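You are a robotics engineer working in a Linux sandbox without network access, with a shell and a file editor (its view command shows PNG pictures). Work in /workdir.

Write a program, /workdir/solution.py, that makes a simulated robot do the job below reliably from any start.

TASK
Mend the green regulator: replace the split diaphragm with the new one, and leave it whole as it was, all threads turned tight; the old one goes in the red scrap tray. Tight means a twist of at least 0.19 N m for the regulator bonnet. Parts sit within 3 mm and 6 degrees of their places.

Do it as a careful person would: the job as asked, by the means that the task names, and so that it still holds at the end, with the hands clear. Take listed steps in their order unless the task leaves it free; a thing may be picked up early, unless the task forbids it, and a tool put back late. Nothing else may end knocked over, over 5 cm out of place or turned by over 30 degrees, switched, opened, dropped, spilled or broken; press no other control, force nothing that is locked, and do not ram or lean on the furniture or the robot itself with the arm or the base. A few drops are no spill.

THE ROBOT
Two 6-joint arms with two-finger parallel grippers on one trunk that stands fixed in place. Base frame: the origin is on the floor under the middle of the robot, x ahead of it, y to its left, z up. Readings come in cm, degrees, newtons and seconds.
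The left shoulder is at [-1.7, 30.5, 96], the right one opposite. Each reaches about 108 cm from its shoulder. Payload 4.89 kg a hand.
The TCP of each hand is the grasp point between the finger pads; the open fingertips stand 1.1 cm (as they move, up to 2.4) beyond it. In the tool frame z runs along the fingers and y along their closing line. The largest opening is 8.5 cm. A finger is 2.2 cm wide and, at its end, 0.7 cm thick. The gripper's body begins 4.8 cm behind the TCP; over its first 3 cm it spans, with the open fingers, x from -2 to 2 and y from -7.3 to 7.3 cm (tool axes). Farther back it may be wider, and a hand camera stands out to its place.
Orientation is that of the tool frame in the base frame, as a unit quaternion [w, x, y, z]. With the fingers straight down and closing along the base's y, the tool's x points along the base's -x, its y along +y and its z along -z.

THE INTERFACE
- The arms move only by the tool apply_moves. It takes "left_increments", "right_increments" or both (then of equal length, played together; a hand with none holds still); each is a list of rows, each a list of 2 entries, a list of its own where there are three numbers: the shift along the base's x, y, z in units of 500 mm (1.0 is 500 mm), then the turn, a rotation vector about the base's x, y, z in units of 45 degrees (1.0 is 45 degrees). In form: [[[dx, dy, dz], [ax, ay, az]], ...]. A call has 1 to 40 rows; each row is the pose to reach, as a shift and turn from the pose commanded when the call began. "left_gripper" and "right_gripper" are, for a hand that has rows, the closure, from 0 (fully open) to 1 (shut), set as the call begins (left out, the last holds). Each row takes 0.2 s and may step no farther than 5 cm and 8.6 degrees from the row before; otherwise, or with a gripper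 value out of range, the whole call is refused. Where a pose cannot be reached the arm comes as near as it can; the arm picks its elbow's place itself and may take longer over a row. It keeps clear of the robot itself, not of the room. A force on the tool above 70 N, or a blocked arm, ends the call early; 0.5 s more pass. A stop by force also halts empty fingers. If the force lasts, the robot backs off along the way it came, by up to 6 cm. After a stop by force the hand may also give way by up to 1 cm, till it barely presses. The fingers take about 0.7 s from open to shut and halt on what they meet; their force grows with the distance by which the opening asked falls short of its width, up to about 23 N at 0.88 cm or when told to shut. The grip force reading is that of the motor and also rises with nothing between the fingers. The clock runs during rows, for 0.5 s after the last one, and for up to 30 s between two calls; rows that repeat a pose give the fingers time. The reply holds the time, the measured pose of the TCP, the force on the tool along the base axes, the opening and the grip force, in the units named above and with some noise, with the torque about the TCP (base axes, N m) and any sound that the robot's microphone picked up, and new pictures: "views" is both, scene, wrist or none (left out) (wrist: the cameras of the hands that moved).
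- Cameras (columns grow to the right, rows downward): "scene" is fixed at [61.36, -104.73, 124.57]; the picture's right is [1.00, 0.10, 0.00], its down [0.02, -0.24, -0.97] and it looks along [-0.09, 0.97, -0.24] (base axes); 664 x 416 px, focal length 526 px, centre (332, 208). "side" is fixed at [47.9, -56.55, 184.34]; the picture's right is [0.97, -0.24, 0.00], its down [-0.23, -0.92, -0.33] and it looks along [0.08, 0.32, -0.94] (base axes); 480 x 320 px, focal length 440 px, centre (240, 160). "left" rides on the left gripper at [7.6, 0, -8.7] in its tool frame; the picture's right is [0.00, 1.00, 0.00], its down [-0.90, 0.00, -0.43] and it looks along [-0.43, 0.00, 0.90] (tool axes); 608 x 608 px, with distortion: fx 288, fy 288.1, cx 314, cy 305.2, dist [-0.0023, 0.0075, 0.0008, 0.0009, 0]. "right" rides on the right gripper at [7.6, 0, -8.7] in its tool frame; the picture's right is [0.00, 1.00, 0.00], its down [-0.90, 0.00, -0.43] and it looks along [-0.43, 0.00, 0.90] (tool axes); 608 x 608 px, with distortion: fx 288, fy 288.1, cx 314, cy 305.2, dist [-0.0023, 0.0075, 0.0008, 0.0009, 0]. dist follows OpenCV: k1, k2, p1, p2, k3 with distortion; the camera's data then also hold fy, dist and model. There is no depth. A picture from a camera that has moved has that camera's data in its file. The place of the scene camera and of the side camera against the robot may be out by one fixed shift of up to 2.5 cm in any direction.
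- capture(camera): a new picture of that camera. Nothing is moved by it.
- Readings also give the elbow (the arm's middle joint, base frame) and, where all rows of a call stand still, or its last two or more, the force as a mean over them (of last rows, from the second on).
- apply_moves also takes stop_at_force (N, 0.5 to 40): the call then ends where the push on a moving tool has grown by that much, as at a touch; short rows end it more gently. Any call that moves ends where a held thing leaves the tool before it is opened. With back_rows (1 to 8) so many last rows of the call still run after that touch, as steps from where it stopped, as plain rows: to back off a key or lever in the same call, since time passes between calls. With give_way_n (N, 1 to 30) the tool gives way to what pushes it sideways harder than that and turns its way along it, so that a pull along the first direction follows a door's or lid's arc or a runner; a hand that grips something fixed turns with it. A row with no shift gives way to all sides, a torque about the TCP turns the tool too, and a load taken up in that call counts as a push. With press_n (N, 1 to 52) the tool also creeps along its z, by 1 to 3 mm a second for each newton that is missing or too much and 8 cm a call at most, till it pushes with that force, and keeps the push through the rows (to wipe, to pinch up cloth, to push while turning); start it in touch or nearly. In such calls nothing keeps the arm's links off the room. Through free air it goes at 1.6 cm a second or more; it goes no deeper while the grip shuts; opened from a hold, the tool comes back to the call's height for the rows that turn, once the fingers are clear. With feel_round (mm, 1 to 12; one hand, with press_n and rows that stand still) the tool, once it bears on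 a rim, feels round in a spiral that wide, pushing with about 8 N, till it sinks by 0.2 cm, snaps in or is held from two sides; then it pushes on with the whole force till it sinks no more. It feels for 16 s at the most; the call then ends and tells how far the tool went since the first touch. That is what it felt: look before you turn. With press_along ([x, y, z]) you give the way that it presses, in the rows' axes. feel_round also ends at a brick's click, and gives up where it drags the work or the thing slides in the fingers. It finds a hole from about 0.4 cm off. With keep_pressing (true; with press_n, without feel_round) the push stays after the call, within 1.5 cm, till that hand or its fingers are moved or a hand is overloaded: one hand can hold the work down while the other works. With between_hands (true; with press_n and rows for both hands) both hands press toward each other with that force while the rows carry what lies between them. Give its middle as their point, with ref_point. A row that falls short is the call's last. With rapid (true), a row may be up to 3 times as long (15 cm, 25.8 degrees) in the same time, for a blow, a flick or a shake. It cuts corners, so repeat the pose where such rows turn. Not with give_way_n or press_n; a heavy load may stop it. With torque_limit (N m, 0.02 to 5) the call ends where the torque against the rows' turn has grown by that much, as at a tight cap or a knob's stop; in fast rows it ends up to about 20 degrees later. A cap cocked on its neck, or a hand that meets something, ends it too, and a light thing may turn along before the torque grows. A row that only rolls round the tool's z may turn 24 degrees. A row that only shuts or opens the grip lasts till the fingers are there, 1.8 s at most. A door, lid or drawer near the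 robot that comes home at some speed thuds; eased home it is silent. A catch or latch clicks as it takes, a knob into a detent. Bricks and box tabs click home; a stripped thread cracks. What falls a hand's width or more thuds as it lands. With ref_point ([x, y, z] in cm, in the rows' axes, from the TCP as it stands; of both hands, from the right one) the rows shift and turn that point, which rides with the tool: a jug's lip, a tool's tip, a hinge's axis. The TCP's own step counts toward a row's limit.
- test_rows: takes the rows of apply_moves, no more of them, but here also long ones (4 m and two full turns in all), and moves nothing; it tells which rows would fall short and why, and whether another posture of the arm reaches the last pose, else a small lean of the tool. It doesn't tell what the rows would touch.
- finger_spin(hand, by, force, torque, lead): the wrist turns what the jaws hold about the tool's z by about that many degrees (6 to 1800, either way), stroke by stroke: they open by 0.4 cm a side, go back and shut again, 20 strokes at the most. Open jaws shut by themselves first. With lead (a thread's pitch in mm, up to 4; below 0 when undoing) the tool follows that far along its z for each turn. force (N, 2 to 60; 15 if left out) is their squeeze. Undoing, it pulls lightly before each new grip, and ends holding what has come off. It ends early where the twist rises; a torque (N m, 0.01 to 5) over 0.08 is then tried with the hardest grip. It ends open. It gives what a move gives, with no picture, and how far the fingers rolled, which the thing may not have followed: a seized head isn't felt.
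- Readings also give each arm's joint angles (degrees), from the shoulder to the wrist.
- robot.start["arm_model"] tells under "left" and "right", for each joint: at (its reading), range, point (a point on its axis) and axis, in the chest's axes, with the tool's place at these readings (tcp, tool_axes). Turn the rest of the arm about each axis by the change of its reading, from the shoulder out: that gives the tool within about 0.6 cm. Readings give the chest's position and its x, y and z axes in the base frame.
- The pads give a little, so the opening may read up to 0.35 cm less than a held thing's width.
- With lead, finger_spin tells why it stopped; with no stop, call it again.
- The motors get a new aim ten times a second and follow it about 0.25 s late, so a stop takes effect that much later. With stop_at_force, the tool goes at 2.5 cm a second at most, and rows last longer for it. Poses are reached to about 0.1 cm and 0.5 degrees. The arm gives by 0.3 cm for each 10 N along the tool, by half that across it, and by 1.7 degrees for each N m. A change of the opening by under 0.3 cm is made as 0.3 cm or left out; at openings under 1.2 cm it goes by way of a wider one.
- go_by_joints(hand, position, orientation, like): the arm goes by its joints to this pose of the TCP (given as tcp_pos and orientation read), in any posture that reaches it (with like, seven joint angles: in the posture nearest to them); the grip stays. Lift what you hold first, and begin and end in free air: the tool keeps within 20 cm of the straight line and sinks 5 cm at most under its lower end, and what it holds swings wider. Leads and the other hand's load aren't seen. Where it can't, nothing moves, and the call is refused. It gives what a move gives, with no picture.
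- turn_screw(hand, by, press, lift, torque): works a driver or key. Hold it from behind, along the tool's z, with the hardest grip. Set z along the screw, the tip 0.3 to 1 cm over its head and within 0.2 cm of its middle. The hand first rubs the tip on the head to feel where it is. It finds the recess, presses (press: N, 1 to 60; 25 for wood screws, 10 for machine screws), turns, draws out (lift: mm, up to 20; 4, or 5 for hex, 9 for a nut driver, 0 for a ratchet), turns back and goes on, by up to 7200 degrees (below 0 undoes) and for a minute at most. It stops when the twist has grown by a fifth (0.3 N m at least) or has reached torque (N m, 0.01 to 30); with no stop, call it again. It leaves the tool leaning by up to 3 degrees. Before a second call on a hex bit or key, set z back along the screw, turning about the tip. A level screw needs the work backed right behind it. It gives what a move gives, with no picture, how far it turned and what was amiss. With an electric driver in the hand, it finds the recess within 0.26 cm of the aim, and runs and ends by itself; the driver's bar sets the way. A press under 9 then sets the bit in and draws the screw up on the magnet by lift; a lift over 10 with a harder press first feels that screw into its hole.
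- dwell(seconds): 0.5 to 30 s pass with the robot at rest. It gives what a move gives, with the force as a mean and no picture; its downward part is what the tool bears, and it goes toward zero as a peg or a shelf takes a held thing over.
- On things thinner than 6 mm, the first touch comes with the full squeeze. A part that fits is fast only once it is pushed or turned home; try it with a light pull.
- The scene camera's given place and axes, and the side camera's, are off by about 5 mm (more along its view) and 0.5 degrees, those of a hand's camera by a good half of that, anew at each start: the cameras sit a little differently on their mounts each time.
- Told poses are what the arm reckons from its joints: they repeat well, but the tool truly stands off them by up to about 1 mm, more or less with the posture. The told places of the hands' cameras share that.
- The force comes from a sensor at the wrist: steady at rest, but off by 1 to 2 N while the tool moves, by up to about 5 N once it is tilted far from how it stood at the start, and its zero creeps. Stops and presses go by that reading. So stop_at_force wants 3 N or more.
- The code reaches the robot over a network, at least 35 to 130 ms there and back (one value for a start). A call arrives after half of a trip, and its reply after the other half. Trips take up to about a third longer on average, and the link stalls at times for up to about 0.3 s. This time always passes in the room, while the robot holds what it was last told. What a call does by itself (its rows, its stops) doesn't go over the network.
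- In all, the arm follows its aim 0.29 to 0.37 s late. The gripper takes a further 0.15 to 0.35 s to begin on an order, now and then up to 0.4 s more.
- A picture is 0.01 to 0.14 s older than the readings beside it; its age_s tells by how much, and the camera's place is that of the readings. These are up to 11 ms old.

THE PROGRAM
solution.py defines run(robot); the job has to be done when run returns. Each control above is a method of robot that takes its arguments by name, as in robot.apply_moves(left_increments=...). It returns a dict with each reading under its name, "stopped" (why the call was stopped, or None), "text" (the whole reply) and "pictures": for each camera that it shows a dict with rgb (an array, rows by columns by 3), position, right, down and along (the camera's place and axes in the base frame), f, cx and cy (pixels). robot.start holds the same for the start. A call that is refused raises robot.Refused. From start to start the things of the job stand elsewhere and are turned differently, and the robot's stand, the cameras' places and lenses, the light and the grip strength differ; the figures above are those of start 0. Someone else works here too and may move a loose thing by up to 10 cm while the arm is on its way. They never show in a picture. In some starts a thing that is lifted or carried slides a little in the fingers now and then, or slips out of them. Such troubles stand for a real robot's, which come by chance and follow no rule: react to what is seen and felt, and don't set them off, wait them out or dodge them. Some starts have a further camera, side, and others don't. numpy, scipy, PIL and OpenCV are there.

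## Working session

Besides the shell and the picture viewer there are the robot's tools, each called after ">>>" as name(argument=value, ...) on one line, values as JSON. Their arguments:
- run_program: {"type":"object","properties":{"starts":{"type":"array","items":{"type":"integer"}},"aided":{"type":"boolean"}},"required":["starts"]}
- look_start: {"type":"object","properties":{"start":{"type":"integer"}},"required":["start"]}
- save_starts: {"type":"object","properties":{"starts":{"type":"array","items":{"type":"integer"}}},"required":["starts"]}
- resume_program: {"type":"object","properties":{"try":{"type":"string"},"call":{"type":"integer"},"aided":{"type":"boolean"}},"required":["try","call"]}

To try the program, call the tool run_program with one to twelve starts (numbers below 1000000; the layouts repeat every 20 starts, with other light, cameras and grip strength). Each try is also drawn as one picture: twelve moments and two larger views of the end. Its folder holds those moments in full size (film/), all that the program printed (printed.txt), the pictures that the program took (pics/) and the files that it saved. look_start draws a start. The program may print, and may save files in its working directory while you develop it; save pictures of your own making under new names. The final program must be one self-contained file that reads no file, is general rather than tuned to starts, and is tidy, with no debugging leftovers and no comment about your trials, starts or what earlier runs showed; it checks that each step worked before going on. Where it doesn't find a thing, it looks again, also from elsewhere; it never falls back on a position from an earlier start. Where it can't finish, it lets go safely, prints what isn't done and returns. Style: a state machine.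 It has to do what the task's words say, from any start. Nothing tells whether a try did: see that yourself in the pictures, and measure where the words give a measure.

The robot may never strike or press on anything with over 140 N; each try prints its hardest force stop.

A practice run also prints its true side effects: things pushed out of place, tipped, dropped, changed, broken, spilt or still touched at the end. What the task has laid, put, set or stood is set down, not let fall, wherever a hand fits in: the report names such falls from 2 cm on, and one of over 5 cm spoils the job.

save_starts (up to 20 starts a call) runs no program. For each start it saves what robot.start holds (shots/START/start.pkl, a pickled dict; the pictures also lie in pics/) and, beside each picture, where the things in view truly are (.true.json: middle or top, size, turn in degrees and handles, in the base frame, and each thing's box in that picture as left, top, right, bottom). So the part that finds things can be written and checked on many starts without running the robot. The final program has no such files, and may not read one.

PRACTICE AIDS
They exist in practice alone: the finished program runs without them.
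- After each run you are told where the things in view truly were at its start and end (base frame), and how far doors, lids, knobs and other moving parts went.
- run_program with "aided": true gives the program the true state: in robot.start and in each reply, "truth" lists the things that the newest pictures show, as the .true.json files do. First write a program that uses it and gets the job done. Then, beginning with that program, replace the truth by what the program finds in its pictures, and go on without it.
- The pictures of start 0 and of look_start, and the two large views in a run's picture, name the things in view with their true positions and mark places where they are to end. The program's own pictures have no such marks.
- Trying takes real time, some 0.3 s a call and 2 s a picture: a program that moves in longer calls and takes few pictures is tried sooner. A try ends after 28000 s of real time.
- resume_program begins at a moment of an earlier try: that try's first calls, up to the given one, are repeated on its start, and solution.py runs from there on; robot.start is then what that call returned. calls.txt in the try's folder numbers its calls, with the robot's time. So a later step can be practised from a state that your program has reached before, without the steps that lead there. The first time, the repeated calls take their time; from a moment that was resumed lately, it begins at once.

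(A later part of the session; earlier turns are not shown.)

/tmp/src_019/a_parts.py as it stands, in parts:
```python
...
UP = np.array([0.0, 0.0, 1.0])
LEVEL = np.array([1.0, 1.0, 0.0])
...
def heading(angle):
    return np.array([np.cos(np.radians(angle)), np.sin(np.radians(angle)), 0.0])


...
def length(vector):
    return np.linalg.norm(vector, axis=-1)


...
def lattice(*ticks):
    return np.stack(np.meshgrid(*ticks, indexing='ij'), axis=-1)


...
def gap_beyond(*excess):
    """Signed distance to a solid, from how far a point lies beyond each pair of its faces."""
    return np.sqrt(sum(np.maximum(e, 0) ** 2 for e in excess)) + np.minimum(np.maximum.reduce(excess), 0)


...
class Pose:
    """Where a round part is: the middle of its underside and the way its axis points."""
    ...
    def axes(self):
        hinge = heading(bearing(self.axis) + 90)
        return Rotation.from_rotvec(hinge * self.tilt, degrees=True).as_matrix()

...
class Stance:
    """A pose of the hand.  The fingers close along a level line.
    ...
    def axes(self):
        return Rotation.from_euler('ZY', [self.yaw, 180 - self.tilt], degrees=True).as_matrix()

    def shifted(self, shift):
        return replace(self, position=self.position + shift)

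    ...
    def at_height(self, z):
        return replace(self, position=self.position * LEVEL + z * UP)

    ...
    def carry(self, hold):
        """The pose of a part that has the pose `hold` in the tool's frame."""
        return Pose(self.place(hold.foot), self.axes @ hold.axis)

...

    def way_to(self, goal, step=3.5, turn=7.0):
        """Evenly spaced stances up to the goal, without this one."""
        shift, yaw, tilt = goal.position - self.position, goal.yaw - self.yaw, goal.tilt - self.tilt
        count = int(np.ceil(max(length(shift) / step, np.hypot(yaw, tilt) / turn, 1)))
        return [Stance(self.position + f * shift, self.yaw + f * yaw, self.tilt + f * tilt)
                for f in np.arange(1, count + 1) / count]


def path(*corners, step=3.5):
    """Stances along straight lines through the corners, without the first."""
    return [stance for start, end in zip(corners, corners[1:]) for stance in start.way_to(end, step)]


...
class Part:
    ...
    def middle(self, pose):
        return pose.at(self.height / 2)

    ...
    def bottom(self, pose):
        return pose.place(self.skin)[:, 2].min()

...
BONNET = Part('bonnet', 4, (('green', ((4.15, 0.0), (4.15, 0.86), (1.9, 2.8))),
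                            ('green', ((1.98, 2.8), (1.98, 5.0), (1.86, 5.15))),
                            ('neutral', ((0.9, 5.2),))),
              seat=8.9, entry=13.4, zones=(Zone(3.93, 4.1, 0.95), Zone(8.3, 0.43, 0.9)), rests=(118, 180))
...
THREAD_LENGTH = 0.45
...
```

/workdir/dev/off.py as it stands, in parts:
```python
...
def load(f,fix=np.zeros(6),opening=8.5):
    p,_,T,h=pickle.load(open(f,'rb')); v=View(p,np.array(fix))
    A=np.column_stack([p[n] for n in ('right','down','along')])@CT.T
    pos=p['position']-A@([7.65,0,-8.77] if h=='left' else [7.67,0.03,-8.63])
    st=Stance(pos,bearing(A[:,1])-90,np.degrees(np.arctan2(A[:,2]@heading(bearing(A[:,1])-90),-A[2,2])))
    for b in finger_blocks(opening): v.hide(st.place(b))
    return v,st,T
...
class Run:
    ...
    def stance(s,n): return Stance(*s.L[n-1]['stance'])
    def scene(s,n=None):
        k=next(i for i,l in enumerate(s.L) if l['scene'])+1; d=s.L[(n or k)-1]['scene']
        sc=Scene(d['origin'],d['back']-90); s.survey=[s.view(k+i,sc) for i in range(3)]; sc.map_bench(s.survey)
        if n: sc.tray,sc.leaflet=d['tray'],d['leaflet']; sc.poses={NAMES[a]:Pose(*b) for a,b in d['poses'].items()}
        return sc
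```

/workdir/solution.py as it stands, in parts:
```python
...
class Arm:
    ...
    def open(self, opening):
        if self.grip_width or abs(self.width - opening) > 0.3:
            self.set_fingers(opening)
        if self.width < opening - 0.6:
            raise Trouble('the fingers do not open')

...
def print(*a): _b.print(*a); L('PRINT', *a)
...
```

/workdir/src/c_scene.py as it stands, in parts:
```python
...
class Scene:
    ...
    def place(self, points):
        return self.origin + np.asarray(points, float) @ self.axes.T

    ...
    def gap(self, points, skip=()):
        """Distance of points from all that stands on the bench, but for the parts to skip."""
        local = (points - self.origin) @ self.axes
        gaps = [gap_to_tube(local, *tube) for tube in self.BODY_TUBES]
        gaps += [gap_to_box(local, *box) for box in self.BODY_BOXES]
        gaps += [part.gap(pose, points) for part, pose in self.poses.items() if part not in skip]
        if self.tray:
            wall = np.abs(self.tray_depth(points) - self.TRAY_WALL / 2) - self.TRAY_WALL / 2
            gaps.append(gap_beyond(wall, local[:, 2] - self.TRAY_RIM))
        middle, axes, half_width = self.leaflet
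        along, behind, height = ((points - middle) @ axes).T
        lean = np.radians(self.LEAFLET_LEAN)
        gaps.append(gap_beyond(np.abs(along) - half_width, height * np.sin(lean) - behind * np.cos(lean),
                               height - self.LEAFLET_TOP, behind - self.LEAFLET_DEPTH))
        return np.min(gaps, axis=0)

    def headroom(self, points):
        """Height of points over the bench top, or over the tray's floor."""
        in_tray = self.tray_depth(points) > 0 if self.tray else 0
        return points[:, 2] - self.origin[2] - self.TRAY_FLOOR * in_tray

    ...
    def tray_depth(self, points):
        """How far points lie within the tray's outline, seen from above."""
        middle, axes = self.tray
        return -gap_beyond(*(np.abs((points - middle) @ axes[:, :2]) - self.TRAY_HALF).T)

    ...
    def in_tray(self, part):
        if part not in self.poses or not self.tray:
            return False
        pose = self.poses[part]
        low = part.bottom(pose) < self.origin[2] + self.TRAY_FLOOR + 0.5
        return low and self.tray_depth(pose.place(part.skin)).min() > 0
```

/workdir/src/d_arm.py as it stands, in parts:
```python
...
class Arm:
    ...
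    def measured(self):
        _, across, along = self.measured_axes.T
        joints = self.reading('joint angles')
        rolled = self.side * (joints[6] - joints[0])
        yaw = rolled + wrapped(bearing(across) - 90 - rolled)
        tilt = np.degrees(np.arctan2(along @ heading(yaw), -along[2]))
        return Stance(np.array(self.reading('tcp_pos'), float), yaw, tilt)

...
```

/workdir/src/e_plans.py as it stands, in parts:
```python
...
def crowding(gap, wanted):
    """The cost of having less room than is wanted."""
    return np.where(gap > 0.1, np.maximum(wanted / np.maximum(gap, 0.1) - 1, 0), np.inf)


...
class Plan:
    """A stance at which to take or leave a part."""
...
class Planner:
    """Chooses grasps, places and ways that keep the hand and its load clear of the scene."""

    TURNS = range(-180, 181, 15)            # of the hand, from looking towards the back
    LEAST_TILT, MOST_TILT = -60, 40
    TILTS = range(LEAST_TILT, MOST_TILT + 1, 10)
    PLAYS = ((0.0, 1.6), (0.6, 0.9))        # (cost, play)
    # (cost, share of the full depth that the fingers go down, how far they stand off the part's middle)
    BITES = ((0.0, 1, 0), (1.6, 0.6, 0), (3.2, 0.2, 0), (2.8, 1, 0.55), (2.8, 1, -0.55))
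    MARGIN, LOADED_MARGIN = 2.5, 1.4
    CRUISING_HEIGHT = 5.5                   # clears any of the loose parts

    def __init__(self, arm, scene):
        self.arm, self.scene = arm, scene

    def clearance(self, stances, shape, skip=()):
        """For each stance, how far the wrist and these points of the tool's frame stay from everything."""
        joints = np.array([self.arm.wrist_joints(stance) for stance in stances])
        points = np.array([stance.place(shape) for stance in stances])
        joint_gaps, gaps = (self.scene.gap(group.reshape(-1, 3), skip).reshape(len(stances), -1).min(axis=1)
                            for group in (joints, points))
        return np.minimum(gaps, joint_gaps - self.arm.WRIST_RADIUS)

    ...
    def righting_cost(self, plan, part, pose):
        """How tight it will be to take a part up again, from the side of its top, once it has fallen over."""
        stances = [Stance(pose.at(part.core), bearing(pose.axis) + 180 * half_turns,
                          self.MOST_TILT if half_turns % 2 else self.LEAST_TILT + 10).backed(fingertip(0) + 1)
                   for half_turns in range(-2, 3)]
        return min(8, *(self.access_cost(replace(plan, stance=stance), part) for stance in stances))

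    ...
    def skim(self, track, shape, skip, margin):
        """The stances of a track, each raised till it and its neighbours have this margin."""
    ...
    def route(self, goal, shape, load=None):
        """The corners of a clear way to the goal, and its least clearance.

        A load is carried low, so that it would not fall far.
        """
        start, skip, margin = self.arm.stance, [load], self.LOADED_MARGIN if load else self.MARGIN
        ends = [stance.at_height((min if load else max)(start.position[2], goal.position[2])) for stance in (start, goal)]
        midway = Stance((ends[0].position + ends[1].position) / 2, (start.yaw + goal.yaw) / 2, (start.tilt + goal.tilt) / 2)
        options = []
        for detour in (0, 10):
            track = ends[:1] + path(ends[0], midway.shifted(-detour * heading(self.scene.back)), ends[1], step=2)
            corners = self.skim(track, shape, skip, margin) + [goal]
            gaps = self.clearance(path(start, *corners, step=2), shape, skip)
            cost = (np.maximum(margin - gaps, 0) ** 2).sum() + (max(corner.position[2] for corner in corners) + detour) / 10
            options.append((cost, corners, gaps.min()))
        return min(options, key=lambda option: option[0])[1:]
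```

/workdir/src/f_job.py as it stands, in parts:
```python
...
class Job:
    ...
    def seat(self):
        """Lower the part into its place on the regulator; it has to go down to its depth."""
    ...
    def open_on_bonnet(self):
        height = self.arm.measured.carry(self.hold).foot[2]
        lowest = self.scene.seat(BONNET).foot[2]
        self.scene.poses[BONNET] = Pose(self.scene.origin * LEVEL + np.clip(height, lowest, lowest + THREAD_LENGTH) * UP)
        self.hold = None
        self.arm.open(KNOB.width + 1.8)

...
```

```bash
cd /workdir; cp -r src /tmp/src_020; python - <<'E'
import sys; sys.path.insert(0,'/tmp'); from sub import sub
sub('c_scene.py', """        gaps.append(gap_beyond(np.abs(along) - half_width, height * np.sin(lean) - behind * np.cos(lean),
                               height - self.LEAFLET_TOP, behind - self.LEAFLET_DEPTH))
        return np.min(gaps, axis=0)
""", """        gaps.append(gap_beyond(np.abs(along) - half_width, height * np.sin(lean) - behind * np.cos(lean),
                               height - self.LEAFLET_TOP))
        gaps.append((middle - points) @ self.axes[:, 1] + self.LEAFLET_DEPTH)       # the wall behind the leaflet
        return np.min(gaps, axis=0)
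""")
sub('c_scene.py', """        pose = self.poses[part]
        low = part.bottom(pose) < self.origin[2] + self.TRAY_FLOOR + 0.5
        return low and self.tray_depth(pose.place(part.skin)).min() > 0
""", """        pose = self.poses[part]
        on_its_floor = self.headroom(part.middle(pose)[None])[0] < part.height / 2 + 0.5
        return on_its_floor and self.tray_depth(pose.place(part.skin)).min() > 0
""")
sub('e_plans.py', """        ends = [stance.at_height((min if load else max)(start.position[2], goal.position[2])) for stance in (start, goal)]
        midway = Stance((ends[0].position + ends[1].position) / 2, (start.yaw + goal.yaw) / 2, (start.tilt + goal.tilt) / 2)
        options = []
        for detour in (0, 10):
            track = ends[:1] + path(ends[0], midway.shifted(-detour * heading(self.scene.back)), ends[1], step=2)
            corners = self.skim(track, shape, skip, margin) + [goal]
            gaps = self.clearance(path(start, *corners, step=2), shape, skip)
            cost = (np.maximum(margin - gaps, 0) ** 2).sum() + (max(corner.position[2] for corner in corners) + detour) / 10
            options.append((cost, corners, gaps.min()))
        return min(options, key=lambda option: option[0])[1:]
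""", """        height = (min if load else max)(start.position[2], goal.position[2])
        front, options = -heading(self.scene.back), []
        for sidestep, detour in self.DETOURS:
            aside = start.shifted(sidestep * front)
            first, last = aside.at_height(height), goal.at_height(height)
            midway = first.towards(last, 0.5).shifted(detour * front)
            track = self.skim([first] + path(first, midway, last, step=2), shape, skip, margin)
            corners = [aside] * (sidestep > 0) + track + [goal]
            gaps = self.clearance(path(start, *corners, step=2), shape, skip)
            effort = max(corner.position[2] for corner in corners) + detour + 3 * sidestep
            options.append(((np.maximum(margin - gaps, 0) ** 2).sum() + effort / 10, corners, gaps.min()))
        return min(options, key=lambda option: option[0])[1:]
""")
sub('e_plans.py', """    MARGIN, LOADED_MARGIN = 2.5, 1.4
""", """    DETOURS = ((0, 0), (0, 10), (5, 0))     # towards the front: before the hand rises, and half-way
    MARGIN, LOADED_MARGIN = 2.5, 1.4
""")
sub('a_parts.py', """    def way_to(self, goal, step=3.5, turn=7.0):
        \"\"\"Evenly spaced stances up to the goal, without this one.\"\"\"
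        shift, yaw, tilt = goal.position - self.position, goal.yaw - self.yaw, goal.tilt - self.tilt
        count = int(np.ceil(max(length(shift) / step, np.hypot(yaw, tilt) / turn, 1)))
        return [Stance(self.position + f * shift, self.yaw + f * yaw, self.tilt + f * tilt)
                for f in np.arange(1, count + 1) / count]
""", """    def towards(self, goal, share):
        return Stance(self.position + share * (goal.position - self.position),
                      self.yaw + share * (goal.yaw - self.yaw), self.tilt + share * (goal.tilt - self.tilt))

    def way_to(self, goal, step=3.5, turn=7.0):
        \"\"\"Evenly spaced stances up to the goal, without this one.\"\"\"
        distance, angle = length(goal.position - self.position), np.hypot(goal.yaw - self.yaw, goal.tilt - self.tilt)
        count = int(np.ceil(max(distance / step, angle / turn, 1)))
        return [self.towards(goal, share) for share in np.arange(1, count + 1) / count]
""")
E
dev/build.sh clean; awk 'length>120{print FILENAME": "FNR": "length}' src/*; python -m pyflakes solution.py 2>&1 | head; python - <<'E'
import re,ast
s=open('/workdir/solution.py').read()
t=ast.parse(s)
names=set()
for n in ast.walk(t):
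    if isinstance(n,(ast.FunctionDef,ast.ClassDef)): names.add(n.name)
    if isinstance(n,ast.Name) and isinstance(n.ctx,ast.Store): names.add(n.id)
    if isinstance(n,ast.alias): names.add(n.asname or n.name)
    if isinstance(n,ast.Attribute) and isinstance(n.ctx,ast.Store): names.add(n.attr)
for n in sorted(names):
    if len(re.findall(r'\b'+re.escape(n)+r'\b',s))<2: print('once:',n)
E
```

```text
1730 solution.py
src/b_vision.py: 268: 122
src/d_arm.py: 100: 121
src/e_plans.py: 102: 121
src/e_plans.py: 121: 124
src/e_plans.py: 126: 121
src/e_plans.py: 151: 122
src/e_plans.py: 153: 121
src/f_job.py: 210: 121
src/f_job.py: 372: 121
python3.13: No module named pyflakes
once: __post_init__
once: choose
once: find
once: gauge
once: give_up
once: grip
once: inspect
once: locate
once: retire
once: survey
once: tighten
once: unscrew
```

```bash
cd /workdir; for d in runs/01[0-9]_* runs/020_*; do [ -f $d/log.txt ] && n=$(grep -c "truth regulator leaflet" $d/log.txt) && [ $n -gt 1 ] && echo $d $n; done; ls runs/019_start48; cat runs/019_start48/printed.txt; for l in b_vision.py:268 d_arm.py:100 e_plans.py:102 e_plans.py:121 e_plans.py:126 e_plans.py:151 e_plans.py:153 f_job.py:210 f_job.py:372; do sed -n "${l#*:}p" src/${l%:*}; done
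```

```text
runs/012_start16 5
runs/020_start40 2
calls.txt
film
film.png
log.txt
looks.pkl
pics
printed.txt
solution.py
Done: the regulator is whole on its new diaphragm, its bonnet tight, the old diaphragm in the tray.
pics 54 calls 329 cpu 13 extra {}
            step = np.linalg.solve(slopes.T * weights @ slopes + np.eye(len(spent)), slopes.T * weights @ offsets - spent)
            if self.grip_width and (self.width < self.grip_width - 0.5 or 'left the tool' in str(self.reply['stopped'])):
                options.append((cost + narrowness + shallowness, Plan(stance, zone.width, play, zone not in part.zones)))
            options += [(cost + place_cost + narrowness, Plan(stance.shifted(point - underside), self.arm.grip_width, play))
            return cost + self.righting_cost(plan, part, pose) if np.isfinite(cost) and pose.tilt > part.topple else cost
        points = middle + lattice(np.arange(-3, 4.0), np.arange(-3, 4.0), [self.scene.TRAY_FLOOR]).reshape(-1, 3) @ axes.T
        return [(cost + 0.02 * length(point - middle), point) for cost, point in zip(costs, points) if np.isfinite(cost)]
            seen = sighting.likely if planned.tilt > 30 else sighting.sure      # a fallen part shows a less even outline
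        self.scene.poses[BONNET] = Pose(self.scene.origin * LEVEL + np.clip(height, lowest, lowest + THREAD_LENGTH) * UP)
```

```bash
cd /workdir; grep -n -B6 "truth regulator leaflet" runs/020_start40/log.txt | cut -c1-200 | tail -20; grep -n "truth regulator leaflet" runs/012_start16/log.txt | cut -c1-200
```

```text
1-      truth new diaphragm [48.9, -16.0, 91.2] tilt 0 [90.0, 92.4]
2-      truth regulator bonnet [63.5, -21.4, 101.5] tilt 0 [98.9, 104.1]
3:      truth regulator leaflet [74.8, -9.0, 103.3] tilt 0 [90.0, 116.5]
--
353-     mv 208 t 405.1 n 7 {'stop_at': 8} [73.92, -25.92, 96.42] F [0.0, 0.1, -0.8] Tz 0.03 w 0.99 j7 -42.8 
354-== scrap split diaphragm call 208
355-     route gap 1.21 8 z 9 9 9 9 9 9 9 8
356-     mv 209 t 406.0 n 1  [73.91, -25.94, 98.87] F [-0.3, 0.2, -0.9] Tz 0.01 w 0.99 j7 -42.8 
357-     mv 210 t 408.1 n 7  [73.64, -37.74, 98.47] F [-0.3, 0.2, -0.7] Tz 0.04 w 0.99 j7 -52.9 
358-      truth split diaphragm [73.6, -37.8, 96.7] tilt 0 [95.5, 97.9]
359:      truth regulator leaflet [75.1, -8.8, 103.3] tilt 0 [90.0, 116.5]
6:      truth regulator leaflet [82.3, -6.8, 103.3] tilt 0 [90.0, 116.5]
59:      truth regulator leaflet [82.7, -6.5, 103.3] tilt 0 [90.0, 116.5]
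76:      truth regulator leaflet [83.0, -6.2, 103.3] tilt 0 [90.0, 116.5]
93:      truth regulator leaflet [83.5, -5.7, 103.3] tilt 0 [90.0, 116.5]
100:      truth regulator leaflet [83.7, -5.4, 103.3] tilt 0 [90.0, 116.5]
```

```bash
cd /workdir; python - <<'E'
import sys; sys.path.insert(0,'/tmp'); from sub import sub
sub('b_vision.py', """            step = np.linalg.solve(slopes.T * weights @ slopes + np.eye(len(spent)), slopes.T * weights @ offsets - spent)
""", """            weighted = slopes.T * weights
            step = np.linalg.solve(weighted @ slopes + np.eye(len(spent)), weighted @ offsets - spent)
""")
sub('d_arm.py', """            if self.grip_width and (self.width < self.grip_width - 0.5 or 'left the tool' in str(self.reply['stopped'])):
                raise Dropped
""", """            emptied = self.width < self.grip_width - 0.5 or 'left the tool' in str(self.reply['stopped'])
            if self.grip_width and emptied:
                raise Dropped
""")
sub('e_plans.py', """                options.append((cost + narrowness + shallowness, Plan(stance, zone.width, play, zone not in part.zones)))
""", """                plan = Plan(stance, zone.width, play, askew=zone not in part.zones)
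                options.append((cost + narrowness + shallowness, plan))
""")
sub('e_plans.py', """            options += [(cost + place_cost + narrowness, Plan(stance.shifted(point - underside), self.arm.grip_width, play))
                        for (place_cost, point), (narrowness, play) in product(places, self.PLAYS)]
""", """            for (place_cost, point), (narrowness, play) in product(places, self.PLAYS):
                plan = Plan(stance.shifted(point - underside), self.arm.grip_width, play)
                options.append((cost + place_cost + narrowness, plan))
""")
sub('e_plans.py', """            return cost + self.righting_cost(plan, part, pose) if np.isfinite(cost) and pose.tilt > part.topple else cost
""", """            if np.isfinite(cost) and pose.tilt > part.topple:
                cost += self.righting_cost(plan, part, pose)
            return cost
""")
sub('e_plans.py', """        points = middle + lattice(np.arange(-3, 4.0), np.arange(-3, 4.0), [self.scene.TRAY_FLOOR]).reshape(-1, 3) @ axes.T
        costs = crowding(self.scene.tray_depth(points) - self.scene.TRAY_WALL - part.radius - 0.4, 2)
        return [(cost + 0.02 * length(point - middle), point) for cost, point in zip(costs, points) if np.isfinite(cost)]
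""", """        ticks = np.arange(-3, 4.0)
        points = middle + lattice(ticks, ticks, [self.scene.TRAY_FLOOR]).reshape(-1, 3) @ axes.T
        room = self.scene.tray_depth(points) - self.scene.TRAY_WALL - part.radius
        costs = crowding(room - 0.4, 2) + 0.02 * length(points - middle)
        return [(cost, point) for cost, point in zip(costs, points) if np.isfinite(cost)]
""")
sub('f_job.py', """            seen = sighting.likely if planned.tilt > 30 else sighting.sure      # a fallen part shows a less even outline
""", """            seen = sighting.likely if planned.tilt > 30 else sighting.sure      # a fallen part has a rougher outline
""")
sub('f_job.py', """        height = self.arm.measured.carry(self.hold).foot[2]
        lowest = self.scene.seat(BONNET).foot[2]
        self.scene.poses[BONNET] = Pose(self.scene.origin * LEVEL + np.clip(height, lowest, lowest + THREAD_LENGTH) * UP)
""", """        home = self.scene.seat(BONNET).foot
        rise = self.arm.measured.carry(self.hold).foot[2] - home[2]
        self.scene.poses[BONNET] = Pose(home + np.clip(rise, 0, THREAD_LENGTH) * UP)
""")
E
dev/build.sh; awk 'length>120{print FILENAME": "FNR": "length}' src/*
```

```text
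1812 solution.py
```

>>> run_program(starts=[65,66,67,68,69,70,71,72,73,74,75,76], aided=true)

```text
start 65: the program ran to its end; ended at 583 s after 318 calls; force stops 0; side effects: none; picture: runs/021_start65/film.png
truly, at the start (base frame, cm): new diaphragm middle [79.1, 19.1, 91.2], turned -128.0 degrees; regulator bonnet middle [74.1, 31.7, 101.5], turned -45.0 degrees; red scrap tray top [90.5, 11.6, 90.4], turned -36.0 degrees
truly, at the end (base frame, cm): new diaphragm middle [74.1, 31.6, 100.0], turned -128.0 degrees; regulator bonnet middle [74.1, 31.7, 101.5], turned -33.0 degrees; split diaphragm middle [89.4, 12.1, 91.6], turned -45.0 degrees; red scrap tray top [90.5, 11.6, 90.4], turned -36.0 degrees
Done: the regulator is whole on its new diaphragm, its bonnet tight, the old diaphragm in the tray.
pics 54 calls 318 cpu 13 extra {}

start 66: the program ran to its end; ended at 604 s after 352 calls; force stops 0; side effects: none; picture: runs/021_start66/film.png
truly, at the start (base frame, cm): new diaphragm middle [50.9, -10.3, 91.2], turned -100.0 degrees; regulator bonnet middle [63.5, -21.4, 101.5], turned -45.0 degrees; red scrap tray top [80.6, -37.0, 90.4], turned -41.0 degrees; regulator leaflet middle [70.3, -2.7, 103.3], turned -44.0 degrees
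truly, at the end (base frame, cm): new diaphragm middle [63.5, -21.3, 100.0], turned -101.0 degrees; regulator bonnet middle [63.5, -21.4, 101.5], turned -52.0 degrees; split diaphragm middle [80.4, -37.2, 91.6], turned -45.0 degrees; red scrap tray top [80.6, -37.0, 90.4], turned -41.0 degrees
Done: the regulator is whole on its new diaphragm, its bonnet tight, the old diaphragm in the tray.
pics 60 calls 352 cpu 17 extra {('FIND', 'pressure '): 1}

start 67: the program ran to its end; ended at 635 s after 357 calls; force stops 0; side effects: none; picture: runs/021_start67/film.png
truly, at the start (base frame, cm): new diaphragm middle [55.2, -22.4, 91.2], turned 88.0 degrees; regulator bonnet middle [67.0, -24.9, 101.5], turned -45.0 degrees; red scrap tray top [82.9, -45.6, 90.4], turned -20.0 degrees
truly, at the end (base frame, cm): new diaphragm middle [67.1, -24.8, 100.0], turned 132.0 degrees; regulator bonnet middle [67.0, -24.9, 101.5], turned -33.0 degrees; split diaphragm middle [82.8, -45.8, 91.6], turned -45.0 degrees; red scrap tray top [82.9, -45.6, 90.4], turned -20.0 degrees
Done: the regulator is whole on its new diaphragm, its bonnet tight, the old diaphragm in the tray.
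pics 62 calls 357 cpu 17 extra {('FIND', 'new diaph'): 1, ('SEAT', 'range spr'): 3}

start 68: the program ran to its end; ended at 643 s after 348 calls; force stops 0; side effects: none; picture: runs/021_start68/film.png
truly, at the start (base frame, cm): new diaphragm middle [45.5, 5.5, 91.2], turned 37.0 degrees; regulator bonnet middle [67.0, -10.8, 101.5], turned -45.0 degrees; red scrap tray top [90.6, -24.7, 90.4], turned -25.0 degrees; regulator leaflet middle [75.8, 5.5, 103.3], turned -43.0 degrees
truly, at the end (base frame, cm): new diaphragm middle [67.1, -10.8, 100.0], turned 38.0 degrees; regulator bonnet middle [67.0, -10.8, 101.5], turned -60.0 degrees; split diaphragm middle [90.5, -24.7, 91.6], turned -45.0 degrees; red scrap tray top [90.6, -24.7, 90.4], turned -25.0 degrees
Done: the regulator is whole on its new diaphragm, its bonnet tight, the old diaphragm in the tray.
pics 61 calls 348 cpu 17 extra {('FIND', 'pressure '): 1, ('SEAT', 'pressure '): 2}

start 69: the program ran to its end; ended at 589 s after 321 calls; force stops 0; side effects: none; picture: runs/021_start69/film.png
truly, at the start (base frame, cm): new diaphragm middle [56.2, -23.9, 91.2], turned 179.0 degrees; regulator bonnet middle [70.6, -28.4, 101.5], turned -45.0 degrees; red scrap tray top [76.3, -42.4, 90.4], turned -56.0 degrees
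truly, at the end (base frame, cm): new diaphragm middle [70.7, -28.5, 100.0], turned 178.0 degrees; regulator bonnet middle [70.6, -28.4, 101.5], turned -31.0 degrees; split diaphragm middle [76.3, -42.6, 91.6], turned -49.0 degrees; red scrap tray top [76.3, -42.4, 90.4], turned -56.0 degrees
Done: the regulator is whole on its new diaphragm, its bonnet tight, the old diaphragm in the tray.
pics 55 calls 321 cpu 13 extra {('SEAT', 'pressure '): 2}

start 70: the program ran to its end; ended at 653 s after 366 calls; force stops 0; side effects: none; picture: runs/021_start70/film.png
truly, at the start (base frame, cm): new diaphragm middle [50.3, 2.3, 91.2], turned 167.0 degrees; regulator bonnet middle [63.5, -14.3, 101.5], turned -45.0 degrees; red scrap tray top [79.1, -33.3, 90.4], turned -38.0 degrees; red scrap tray middle [79.1, -33.3, 91.5], turned -38.0 degrees
truly, at the end (base frame, cm): new diaphragm middle [63.6, -14.3, 100.0], turned 167.0 degrees; regulator bonnet middle [63.5, -14.3, 101.5], turned -33.0 degrees; split diaphragm middle [79.1, -33.3, 91.6], turned -45.0 degrees; red scrap tray top [79.1, -33.3, 90.4], turned -38.0 degrees
Done: the regulator is whole on its new diaphragm, its bonnet tight, the old diaphragm in the tray.
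pics 59 calls 366 cpu 14 extra {('SEAT', 'pressure '): 2, ('SEAT', 'range spr'): 5}

start 71: the program ran to its end; ended at 571 s after 323 calls; force stops 0; side effects: none; picture: runs/021_start71/film.png
truly, at the start (base frame, cm): new diaphragm middle [56.3, -26.0, 91.2], turned 6.0 degrees; regulator bonnet middle [67.0, -24.9, 101.5], turned -45.0 degrees; red scrap tray top [81.5, -47.8, 90.4], turned -47.0 degrees
truly, at the end (base frame, cm): new diaphragm middle [67.1, -24.9, 100.0], turned 6.0 degrees; regulator bonnet middle [67.0, -24.9, 101.5], turned -34.0 degrees; split diaphragm middle [81.2, -48.1, 91.6], turned -45.0 degrees; red scrap tray top [81.5, -47.8, 90.4], turned -47.0 degrees
Done: the regulator is whole on its new diaphragm, its bonnet tight, the old diaphragm in the tray.
pics 54 calls 323 cpu 13 extra {}

start 72: the program ran to its end; ended at 663 s after 358 calls; force stops 0; side effects: none; picture: runs/021_start72/film.png
truly, at the start (base frame, cm): new diaphragm middle [46.5, -8.7, 91.2], turned -74.0 degrees; regulator bonnet middle [67.0, -17.8, 101.5], turned -45.0 degrees; red scrap tray top [82.4, -34.9, 90.4], turned -42.0 degrees
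truly, at the end (base frame, cm): new diaphragm middle [67.1, -17.8, 100.0], turned -74.0 degrees; regulator bonnet middle [67.0, -17.8, 101.5], turned -37.0 degrees; split diaphragm middle [82.3, -34.9, 91.6], turned -45.0 degrees; red scrap tray top [82.4, -34.9, 90.4], turned -42.0 degrees
The spring button slipped out of the fingers.
Done: the regulator is whole on its new diaphragm, its bonnet tight, the old diaphragm in the tray.
pics 63 calls 358 cpu 18 extra {('FIND', 'spring bu'): 1, ('SEAT', 'pressure '): 3, ('SEAT', 'spring bu'): 2}

start 73: the program ran to its end; ended at 569 s after 320 calls; force stops 0; side effects: none; picture: runs/021_start73/film.png
truly, at the start (base frame, cm): new diaphragm middle [59.7, -10.4, 91.2], turned -126.0 degrees; regulator bonnet middle [67.0, -17.8, 101.5], turned -45.0 degrees; red scrap tray top [73.1, -32.3, 90.4], turned -47.0 degrees
truly, at the end (base frame, cm): new diaphragm middle [67.0, -17.8, 100.0], turned -81.0 degrees; regulator bonnet middle [67.0, -17.8, 101.5], turned -40.0 degrees; split diaphragm middle [72.7, -32.3, 91.6], turned -45.0 degrees; red scrap tray top [73.1, -32.3, 90.4], turned -47.0 degrees
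Done: the regulator is whole on its new diaphragm, its bonnet tight, the old diaphragm in the tray.
pics 54 calls 320 cpu 13 extra {}

start 74: the program ran to its end; ended at 653 s after 375 calls; force stops 0; side effects: none; picture: runs/021_start74/film.png
truly, at the start (base frame, cm): new diaphragm middle [49.5, -10.9, 91.2], turned 68.0 degrees; regulator bonnet middle [67.0, -24.9, 101.5], turned -45.0 degrees; red scrap tray top [73.9, -40.3, 90.4], turned -54.0 degrees
truly, at the end (base frame, cm): new diaphragm middle [67.0, -24.8, 100.0], turned 110.0 degrees; regulator bonnet middle [67.0, -24.9, 101.5], turned -32.0 degrees; split diaphragm middle [73.5, -40.4, 91.6], turned -45.0 degrees; red scrap tray top [74.0, -40.3, 90.4], turned -54.0 degrees
The spring button slipped out of the fingers.
Done: the regulator is whole on its new diaphragm, its bonnet tight, the old diaphragm in the tray.
pics 70 calls 375 cpu 26 extra {('FIND', 'new diaph'): 1, ('SEAT', 'new diaph'): 4, ('FIND', 'spring bu'): 1}

start 75: the program ran to its end; ended at 615 s after 327 calls; force stops 0; side effects: none; picture: runs/021_start75/film.png
truly, at the start (base frame, cm): new diaphragm middle [53.6, -11.4, 91.2], turned 133.0 degrees; regulator bonnet middle [67.0, -17.8, 101.5], turned -45.0 degrees; red scrap tray top [77.1, -29.1, 90.4], turned -50.0 degrees
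truly, at the end (base frame, cm): new diaphragm middle [67.0, -17.8, 100.0], turned 132.0 degrees; regulator bonnet middle [67.0, -17.8, 101.5], turned -31.0 degrees; split diaphragm middle [76.9, -29.4, 91.6], turned -45.0 degrees; red scrap tray top [77.1, -29.1, 90.4], turned -50.0 degrees
Done: the regulator is whole on its new diaphragm, its bonnet tight, the old diaphragm in the tray.
pics 56 calls 327 cpu 13 extra {('SEAT', 'pressure '): 2, ('SEAT', 'range spr'): 2}

start 76: the program ran to its end; ended at 608 s after 339 calls; force stops 0; side effects: none; picture: runs/021_start76/film.png
truly, at the start (base frame, cm): new diaphragm middle [55.5, -7.9, 91.2], turned 110.0 degrees; regulator bonnet middle [67.0, -17.8, 101.5], turned -45.0 degrees; red scrap tray top [84.3, -36.7, 90.4], turned -19.0 degrees; red scrap tray middle [84.3, -36.7, 91.5], turned -19.0 degrees
truly, at the end (base frame, cm): new diaphragm middle [67.1, -17.9, 100.0], turned 118.0 degrees; regulator bonnet middle [67.0, -17.8, 101.5], turned -40.0 degrees; split diaphragm middle [84.3, -36.8, 91.6], turned -45.0 degrees; red scrap tray top [84.3, -36.7, 90.4], turned -19.0 degrees
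Done: the regulator is whole on its new diaphragm, its bonnet tight, the old diaphragm in the tray.
pics 59 calls 339 cpu 20 extra {('FIND', 'new diaph'): 1}
```

```bash
cd /workdir; for d in runs/0[12][0-9]_*; do [ -f $d/log.txt ] && n=$(grep -c "truth red scrap" $d/log.txt) && [ $n -gt 1 ] && echo $d $n && grep "truth red scrap" $d/log.txt | cut -c1-100; done; for s in 66 68 73; do grep -A14 "== tighten" runs/021_start$s/log.txt | tail -16 | cut -c1-150; echo; done
```

```text
runs/020_start40 2
      truth red scrap tray [74.0, -37.9, 91.5] tilt 0 [90.0, 93.0]
      truth red scrap tray [74.2, -38.0, 91.5] tilt 0 [90.0, 93.0]
runs/020_start64 2
      truth red scrap tray [72.9, -39.9, 91.5] tilt 0 [90.0, 93.0]
      truth red scrap tray [73.0, -40.1, 91.5] tilt 0 [90.0, 93.0]
     mv 331 t 560.8 n 3 {'right_g': 0.33} [63.41, -21.31, 104.24] F [-0.1, 0.1, -0.4] Tz 0.03 w 5.72 j7 150.7 
== tighten bonnet call 331
     mv 332 t 566.3 n 24  [63.44, -21.21, 104.25] F [0.1, -0.3, -0.5] Tz 0.04 w 5.72 j7 -13.4 
     mv 333 t 570.9 n 20  [63.42, -21.24, 104.23] F [0.1, -0.8, 0.1] Tz 0.05 w 5.72 j7 -150.3 
     mv 334 t 573.5 n 3 {'right_g': 1.0} [63.42, -21.25, 104.23] F [0.2, -0.7, 0.3] Tz 0.05 w 3.91 j7 -150.2 
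     mv 335 t 574.4 n 1  [63.42, -21.24, 104.23] F [-0.1, -0.6, -0.1] Tz 0.36 w 3.91 j7 -148.5 
     mv 336 t 575.2 n 1  [63.42, -21.24, 104.23] F [0.1, -0.4, -0.3] Tz 0.36 w 3.91 j7 -145.9 
     mv 337 t 576.0 n 1  [63.42, -21.24, 104.23] F [0.5, -0.8, -0.1] Tz 0.39 w 3.91 j7 -143.4 
     mv 338 t 577.0 n 1  [63.43, -21.24, 104.23] F [0.3, -0.3, -0.1] Tz 0.39 w 3.91 j7 -140.9 
     mv 339 t 577.8 n 1  [63.42, -21.23, 104.23] F [0.2, -0.4, 0.0] Tz 0.47 w 3.95 j7 -138.6 
     mv 340 t 579.5 n 3 {'right_g': 0.33} [63.42, -21.23, 104.23] F [0.0, -0.6, 0.0] Tz 0.02 w 5.76 j7 -137.9 
     mv 341 t 580.9 n 4  [63.46, -21.24, 110.21] F [0.0, -0.3, -0.3] Tz 0.04 w 5.76 j7 -137.9 
== choose bonnet call 341
== inspect bonnet call 341
     mv 342 t 582.0 n 1  [63.46, -21.24, 110.18] F [0.0, -0.1, -0.3] Tz 0.04 w 5.76 j7 -137.9 
     mv 343 t 583.7 n 3 {'right_g': 0.0} [63.46, -21.24, 110.19] F [0.0, -0.3, -0.6] Tz 0.04 w 8.51 j7 -137.9 

     mv 329 t 600.0 n 3 {'right_g': 0.33} [67.08, -10.7, 104.28] F [-0.4, 0.4, -0.6] Tz 0.01 w 5.73 j7 149.2 
== tighten bonnet call 329
     mv 330 t 605.6 n 24  [67.06, -10.7, 104.28] F [-0.6, 0.4, -0.2] Tz -0.02 w 5.73 j7 -18.7 
     mv 331 t 610.1 n 19  [67.06, -10.7, 104.3] F [0.1, 0.4, -0.3] Tz 0.0 w 5.73 j7 -151.2 
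     mv 332 t 612.1 n 3 {'right_g': 1.0} [67.06, -10.72, 104.31] F [0.2, 0.0, -0.2] Tz 0.01 w 3.91 j7 -151.2 
     mv 333 t 613.1 n 1  [67.06, -10.72, 104.31] F [0.1, 0.1, -0.3] Tz 0.37 w 3.91 j7 -149.8 
     mv 334 t 614.1 n 1  [67.06, -10.72, 104.31] F [-0.6, -0.1, -0.1] Tz 0.6 w 3.96 j7 -147.6 
     mv 335 t 615.8 n 3 {'right_g': 0.33} [67.06, -10.72, 104.31] F [-0.4, 0.6, -0.1] Tz 0.01 w 5.75 j7 -146.6 
     mv 336 t 617.4 n 4  [67.03, -10.73, 110.32] F [-0.5, 0.4, -0.4] Tz 0.0 w 5.75 j7 -146.6 
== choose bonnet call 336
== inspect bonnet call 336
     mv 337 t 618.5 n 1  [67.04, -10.73, 110.32] F [-0.1, 0.5, -0.4] Tz 0.0 w 5.75 j7 -146.6 
     mv 338 t 620.4 n 3 {'right_g': 0.0} [67.04, -10.73, 110.32] F [-0.2, 0.5, -0.5] Tz 0.0 w 8.51 j7 -146.6 
     mv 339 t 626.0 n 24  [67.08, -10.72, 110.31] F [-0.4, 0.8, -0.3] Tz 0.0 w 8.51 j7 19.7 
     mv 340 t 627.0 n 1  [67.08, -10.7, 109.1] F [-0.4, -0.1, 0.5] Tz 0.0 w 8.51 j7 19.7 
      truth regulator bonnet [67.0, -10.8, 101.5] tilt 0 [98.9, 104.1]

--
== tighten bonnet call 300
     mv 301 t 534.7 n 24  [66.99, -17.78, 104.22] F [1.0, -0.7, 0.0] Tz -0.01 w 5.72 j7 -17.7 
     mv 302 t 539.2 n 19  [66.94, -17.81, 104.31] F [0.3, -0.2, -0.5] Tz 0.01 w 5.72 j7 -150.5 
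     mv 303 t 541.5 n 3 {'right_g': 1.0} [66.95, -17.78, 104.32] F [0.4, -0.1, -0.3] Tz 0.0 w 3.96 j7 -150.4 
     mv 304 t 542.4 n 1  [66.95, -17.78, 104.32] F [0.2, -0.1, 0.2] Tz 0.35 w 3.96 j7 -148.5 
     mv 305 t 543.3 n 1  [66.95, -17.78, 104.32] F [0.6, -0.6, -0.1] Tz 0.39 w 3.96 j7 -146.2 
     mv 306 t 544.1 n 1  [66.96, -17.77, 104.32] F [0.7, -0.8, 0.2] Tz 0.55 w 3.96 j7 -143.9 
     mv 307 t 545.7 n 3 {'right_g': 0.33} [66.96, -17.78, 104.31] F [0.3, -0.7, -0.3] Tz 0.0 w 5.76 j7 -142.8 
     mv 308 t 547.1 n 4  [66.93, -17.85, 110.24] F [0.2, 0.1, -0.9] Tz 0.0 w 5.76 j7 -142.9 
== choose bonnet call 308
== inspect bonnet call 308
     mv 309 t 548.1 n 1  [66.92, -17.82, 110.26] F [0.3, 0.1, -0.9] Tz 0.0 w 5.76 j7 -142.9 
     mv 310 t 549.9 n 3 {'right_g': 0.0} [66.92, -17.82, 110.26] F [0.2, -0.1, -0.6] Tz -0.01 w 8.53 j7 -142.9 
     mv 311 t 555.3 n 24  [66.91, -17.85, 110.28] F [0.6, 0.0, -0.5] Tz 0.0 w 8.53 j7 15.8 
     mv 312 t 556.1 n 1  [66.9, -17.85, 109.04] F [0.7, -0.4, 0.3] Tz 0.0 w 8.53 j7 15.7 
```

View /workdir/runs/021_start74/film.png

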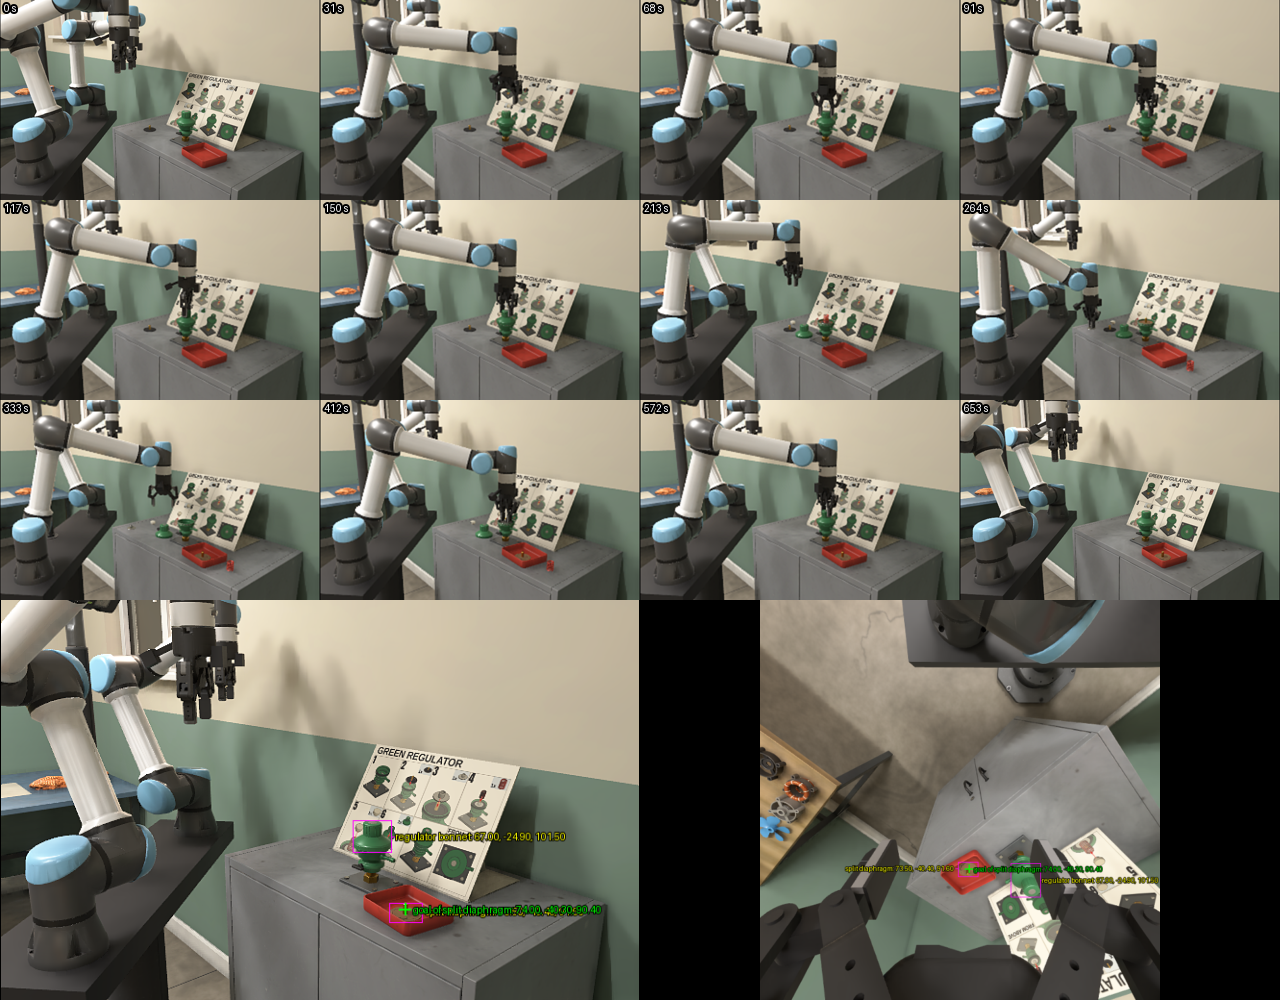

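```bash
cd /workdir; cat dev/off.py; cat > dev/t24.py <<'E'
import sys,glob,pickle,re,numpy as np
for d in sorted(glob.glob('runs/019_*')+glob.glob('runs/021_*')):
    L=pickle.load(open(d+'/looks.pkl','rb'))
    l=next(l for l in L if l['part']=='split diaphragm'); s=l['scene']; o=s['origin']
    a=np.radians(s['back']-90); R=np.array([[np.cos(a),-np.sin(a)],[np.sin(a),np.cos(a)]])
    f=lambda p:'(%4.0f,%4.0f)'%tuple((p-o)[:2]@R)
    print(d[-2:],'tray',f(s['tray'][0]),*[k[:7]+f(v[0]) for k,v in sorted(s['poses'].items()) if 'split' not in k])
E
python dev/t24.py
```

```text
import sys,glob,pickle,time,os; sys.path.insert(0,'/workdir/dev')
exec(''.join(open('/workdir/src/'+f).read() for f in sorted(os.listdir('/workdir/src'))))
from colstat import FIX
np.set_printoptions(precision=2,suppress=True,linewidth=200)
BY={'regulator bonnet':BONNET,'spring button':BUTTON,'range spring':SPRING,'pressure plate':PLATE,'split diaphragm':OLD,'new diaphragm':NEW}
OPEN={'regulator bonnet':5.8,'spring button':4.2,'range spring':4.0,'pressure plate':3.2,'split diaphragm':2.6,'new diaphragm':2.6}
CT=np.array([[0,1,0],[-.9025,0,-.4307],[-.4307,0,.9025]]).T
def load(f,fix=np.zeros(6),opening=8.5):
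    p,_,T,h=pickle.load(open(f,'rb')); v=View(p,np.array(fix))
    A=np.column_stack([p[n] for n in ('right','down','along')])@CT.T
    pos=p['position']-A@([7.65,0,-8.77] if h=='left' else [7.67,0.03,-8.63])
    st=Stance(pos,bearing(A[:,1])-90,np.degrees(np.arctan2(A[:,2]@heading(bearing(A[:,1])-90),-A[2,2])))
    for b in finger_blocks(opening): v.hide(st.place(b))
    return v,st,T
def tpose(t): return Pose(np.array(t['centre'][:2]+[t['foot_top_z'][0]]))
def draw(v,part,pose,scene=None,S=300,w=None,txt=''):
    c=v.project(part.middle(pose)); w=w or 3.2*part.radius*v.picture['f']/v.depth(part.middle(pose))+20
    M=np.float32([[S/w,0,S/2-c[0]*S/w],[0,S/w,S/2-c[1]*S/w]])
    im=v.picture['rgb'][:,:,::-1].copy(); im[v.hidden>0,0]=120
    im=cv2.warpAffine(im,M,(S,S),flags=cv2.INTER_CUBIC)
    e=find_edges(v,part,pose,3,scene); px=v.project(e.points)
    for p,n,o,m in zip(px,e.normals,e.offsets,e.merits):
        a=np.int32((M[:,:2]@p+M[:,2])*16); b=np.int32((M[:,:2]@(p+o*n)+M[:,2])*16)
        cv2.circle(im,tuple(a),20,(0,int(255*m),255-int(255*m)),-1,cv2.LINE_AA,4)
        if m>0.2: cv2.line(im,tuple(a),tuple(b),(255,0,255),1,cv2.LINE_AA,4)
    cv2.putText(im,txt,(3,14),0,0.45,(0,255,255),1); return im
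def sheet(ims,n,f='/workdir/dev/a.png'):
    ims=ims+[ims[0]*0]*(-len(ims)%n); cv2.imwrite(f,np.vstack([np.hstack(ims[i:i+n]) for i in range(0,len(ims),n)]))
def setup(run):
    fs=sorted(glob.glob(f'/workdir/runs/{run}/*survey.pkl'))[:3]+sorted(glob.glob(f'/workdir/runs/{run}/*cal.pkl'))
    D=[load(f) for f in fs]; V=[d[0] for d in D]; T=D[0][2]; true=tpose(T['regulator bonnet']).foot
    fix,foot=calibrate(V,true+[.3,-.4,0])
    dz=true[2]-foot[2]; A=np.column_stack([V[0].picture[n] for n in ('right','down','along')])
    fix[:3]+=A.T@UP*dz; foot[2]+=dz
    for v in V: v.remount(fix)
    sc=Scene(foot-BONNET.seat*UP,-45)
    for v in V: v.balance(sc.bench_points)
    return sc,fix,V,T,true,dz

NAMES={p.name:p for p in BY.values()}
class Run:
    def __init__(s,name):
        s.dir='/workdir/runs/'+name; s.L=pickle.load(open(s.dir+'/looks.pkl','rb'))
        s.files=[f for f in sorted(glob.glob(s.dir+'/pics/*.png')) if not os.path.basename(f).startswith('000_')]
        s.files.sort(key=lambda f:int(os.path.basename(f).split('_')[0]))
        s.mount=s.L[-1]['mount']
    def view(s,n,scene=None,mount=None):
        l=s.L[n-1]; p=dict(l['picture']); p['rgb']=cv2.imread(s.files[n-1])[:,:,::-1].copy()
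        v=View(p,s.mount if mount is None else mount); st=Stance(*l['stance'])
        for b in finger_blocks(l['width']): v.hide(st.place(b))
        if scene: v.balance(scene.bench_points)
        return v
    def stance(s,n): return Stance(*s.L[n-1]['stance'])
    def scene(s,n=None):
        k=next(i for i,l in enumerate(s.L) if l['scene'])+1; d=s.L[(n or k)-1]['scene']
        sc=Scene(d['origin'],d['back']-90); s.survey=[s.view(k+i,sc) for i in range(3)]; sc.map_bench(s.survey)
        if n: sc.tray,sc.leaflet=d['tray'],d['leaflet']; sc.poses={NAMES[a]:Pose(*b) for a,b in d['poses'].items()}
        return sc
48 tray (  26,   7) bonnet( -14,  -2) new dia( -27,  -4) pressur(  26,  -6) range s(  12,   2) spring (  14,  -4)
49 tray (  14,  -6) bonnet( -24,  -2) new dia( -14,  -7) pressur( -30,  -8) range s( -30,   6) spring ( -12,   2)
50 tray (  24,  -2) bonnet( -14,  -6) new dia( -21,   3) pressur( -28,   8) range s( -24,  -6) spring (  12,  -4)
51 tray (  26,  -6) bonnet( -20,  -2) new dia(  -7,  -8) pressur( -26,   8) range s(  14,   2) spring (  12,  -4)
52 tray (  23,  -1) bonnet( -26,   2) new dia( -21,  -8) pressur( -28,  12) range s( -10,  -6) spring ( -12,  -0)
53 tray (  14,  -6) bonnet( -22,  -0) new dia( -10,   0) pressur( -28,   8) range s( -14,  -8) spring (  28,  -6)
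54 tray (  16,  -6) bonnet( -12,  -2) new dia( -31,  -2) pressur( -22,  -8) range s( -22,  -0) spring ( -28,   4)
55 tray (  15,  -1) bonnet( -24,  -0) new dia( -14,  -5) pressur( -28,  10) range s(  28,  -6) spring ( -12,   4)
56 tray (  25,  -1) bonnet( -26,   4) new dia( -15,  -1) pressur( -10,  -8) range s( -22,  -6) spring (  12,  -4)
57 tray (  18,  -5) bonnet( -22,   6) new dia( -13,  -1) pressur( -30,  12) range s( -28,  -2) spring ( -22,  -4)
58 tray (  16,  -6) bonnet( -20,   0) new dia( -11,  -7) pressur( -30,   2) range s( -10,   2) spring ( -28,  -6)
59 tray (  26,  -6) bonnet( -28,   2) new dia( -18,  -2) pressur( -12,   2) range s( -10,  -6) spring (  12,  -4)
65 tray (  26,  -2) bonnet( -20,  -2) new dia(  12,  -5) pressur( -28,   6) range s( -10,  -6) spring ( -12,   2)
66 tray (  23,   1) bonnet( -28,  -2) new dia( -17,  -1) pressur(  10,   4) range s(  10,  -6) spring ( -10,  -6)
67 tray (  25,  -4) bonnet( -20,   0) new dia( -10,  -7) pressur( -28,   8) range s(  12,  -6) spring (  12,   2)
68 tray (  26,   7) bonnet( -14,  -2) new dia( -27,  -4) pressur(  26,  -6) range s(  12,   2) spring (  14,  -4)
69 tray (  14,  -6) bonnet( -24,  -2) new dia( -13,  -7) pressur( -30,  -8) range s( -30,   6) spring ( -12,   2)
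70 tray (  24,  -2) bonnet( -14,  -6) new dia( -21,   3) pressur(  12,   0) range s( -24,  -6) spring (  12,  -6)
71 tray (  26,  -6) bonnet( -20,  -2) new dia(  -7,  -8) pressur( -26,   8) range s(  12,  -6) spring (  12,   2)
72 tray (  22,  -1) bonnet( -26,   2) new dia( -21,  -8) pressur( -16,   2) range s(  10,  -6) spring ( -12,  -1)
73 tray (  14,  -6) bonnet( -22,  -0) new dia( -11,  -0) pressur( -30,   8) range s(  28,  -6) spring ( -14,  -8)
74 tray (  16,  -6) bonnet( -12,  -2) new dia( -22,  -2) pressur( -30,  -8) range s(  28,  -6) spring ( -28,   4)
75 tray (  15,  -1) bonnet( -24,   0) new dia( -14,  -5) pressur( -30,  10) range s(  28,  -6) spring ( -12,   4)
76 tray (  25,  -1) bonnet( -26,   4) new dia( -15,  -1) pressur( -10,  -8) range s( -22,  -6) spring (  12,  -4)
```

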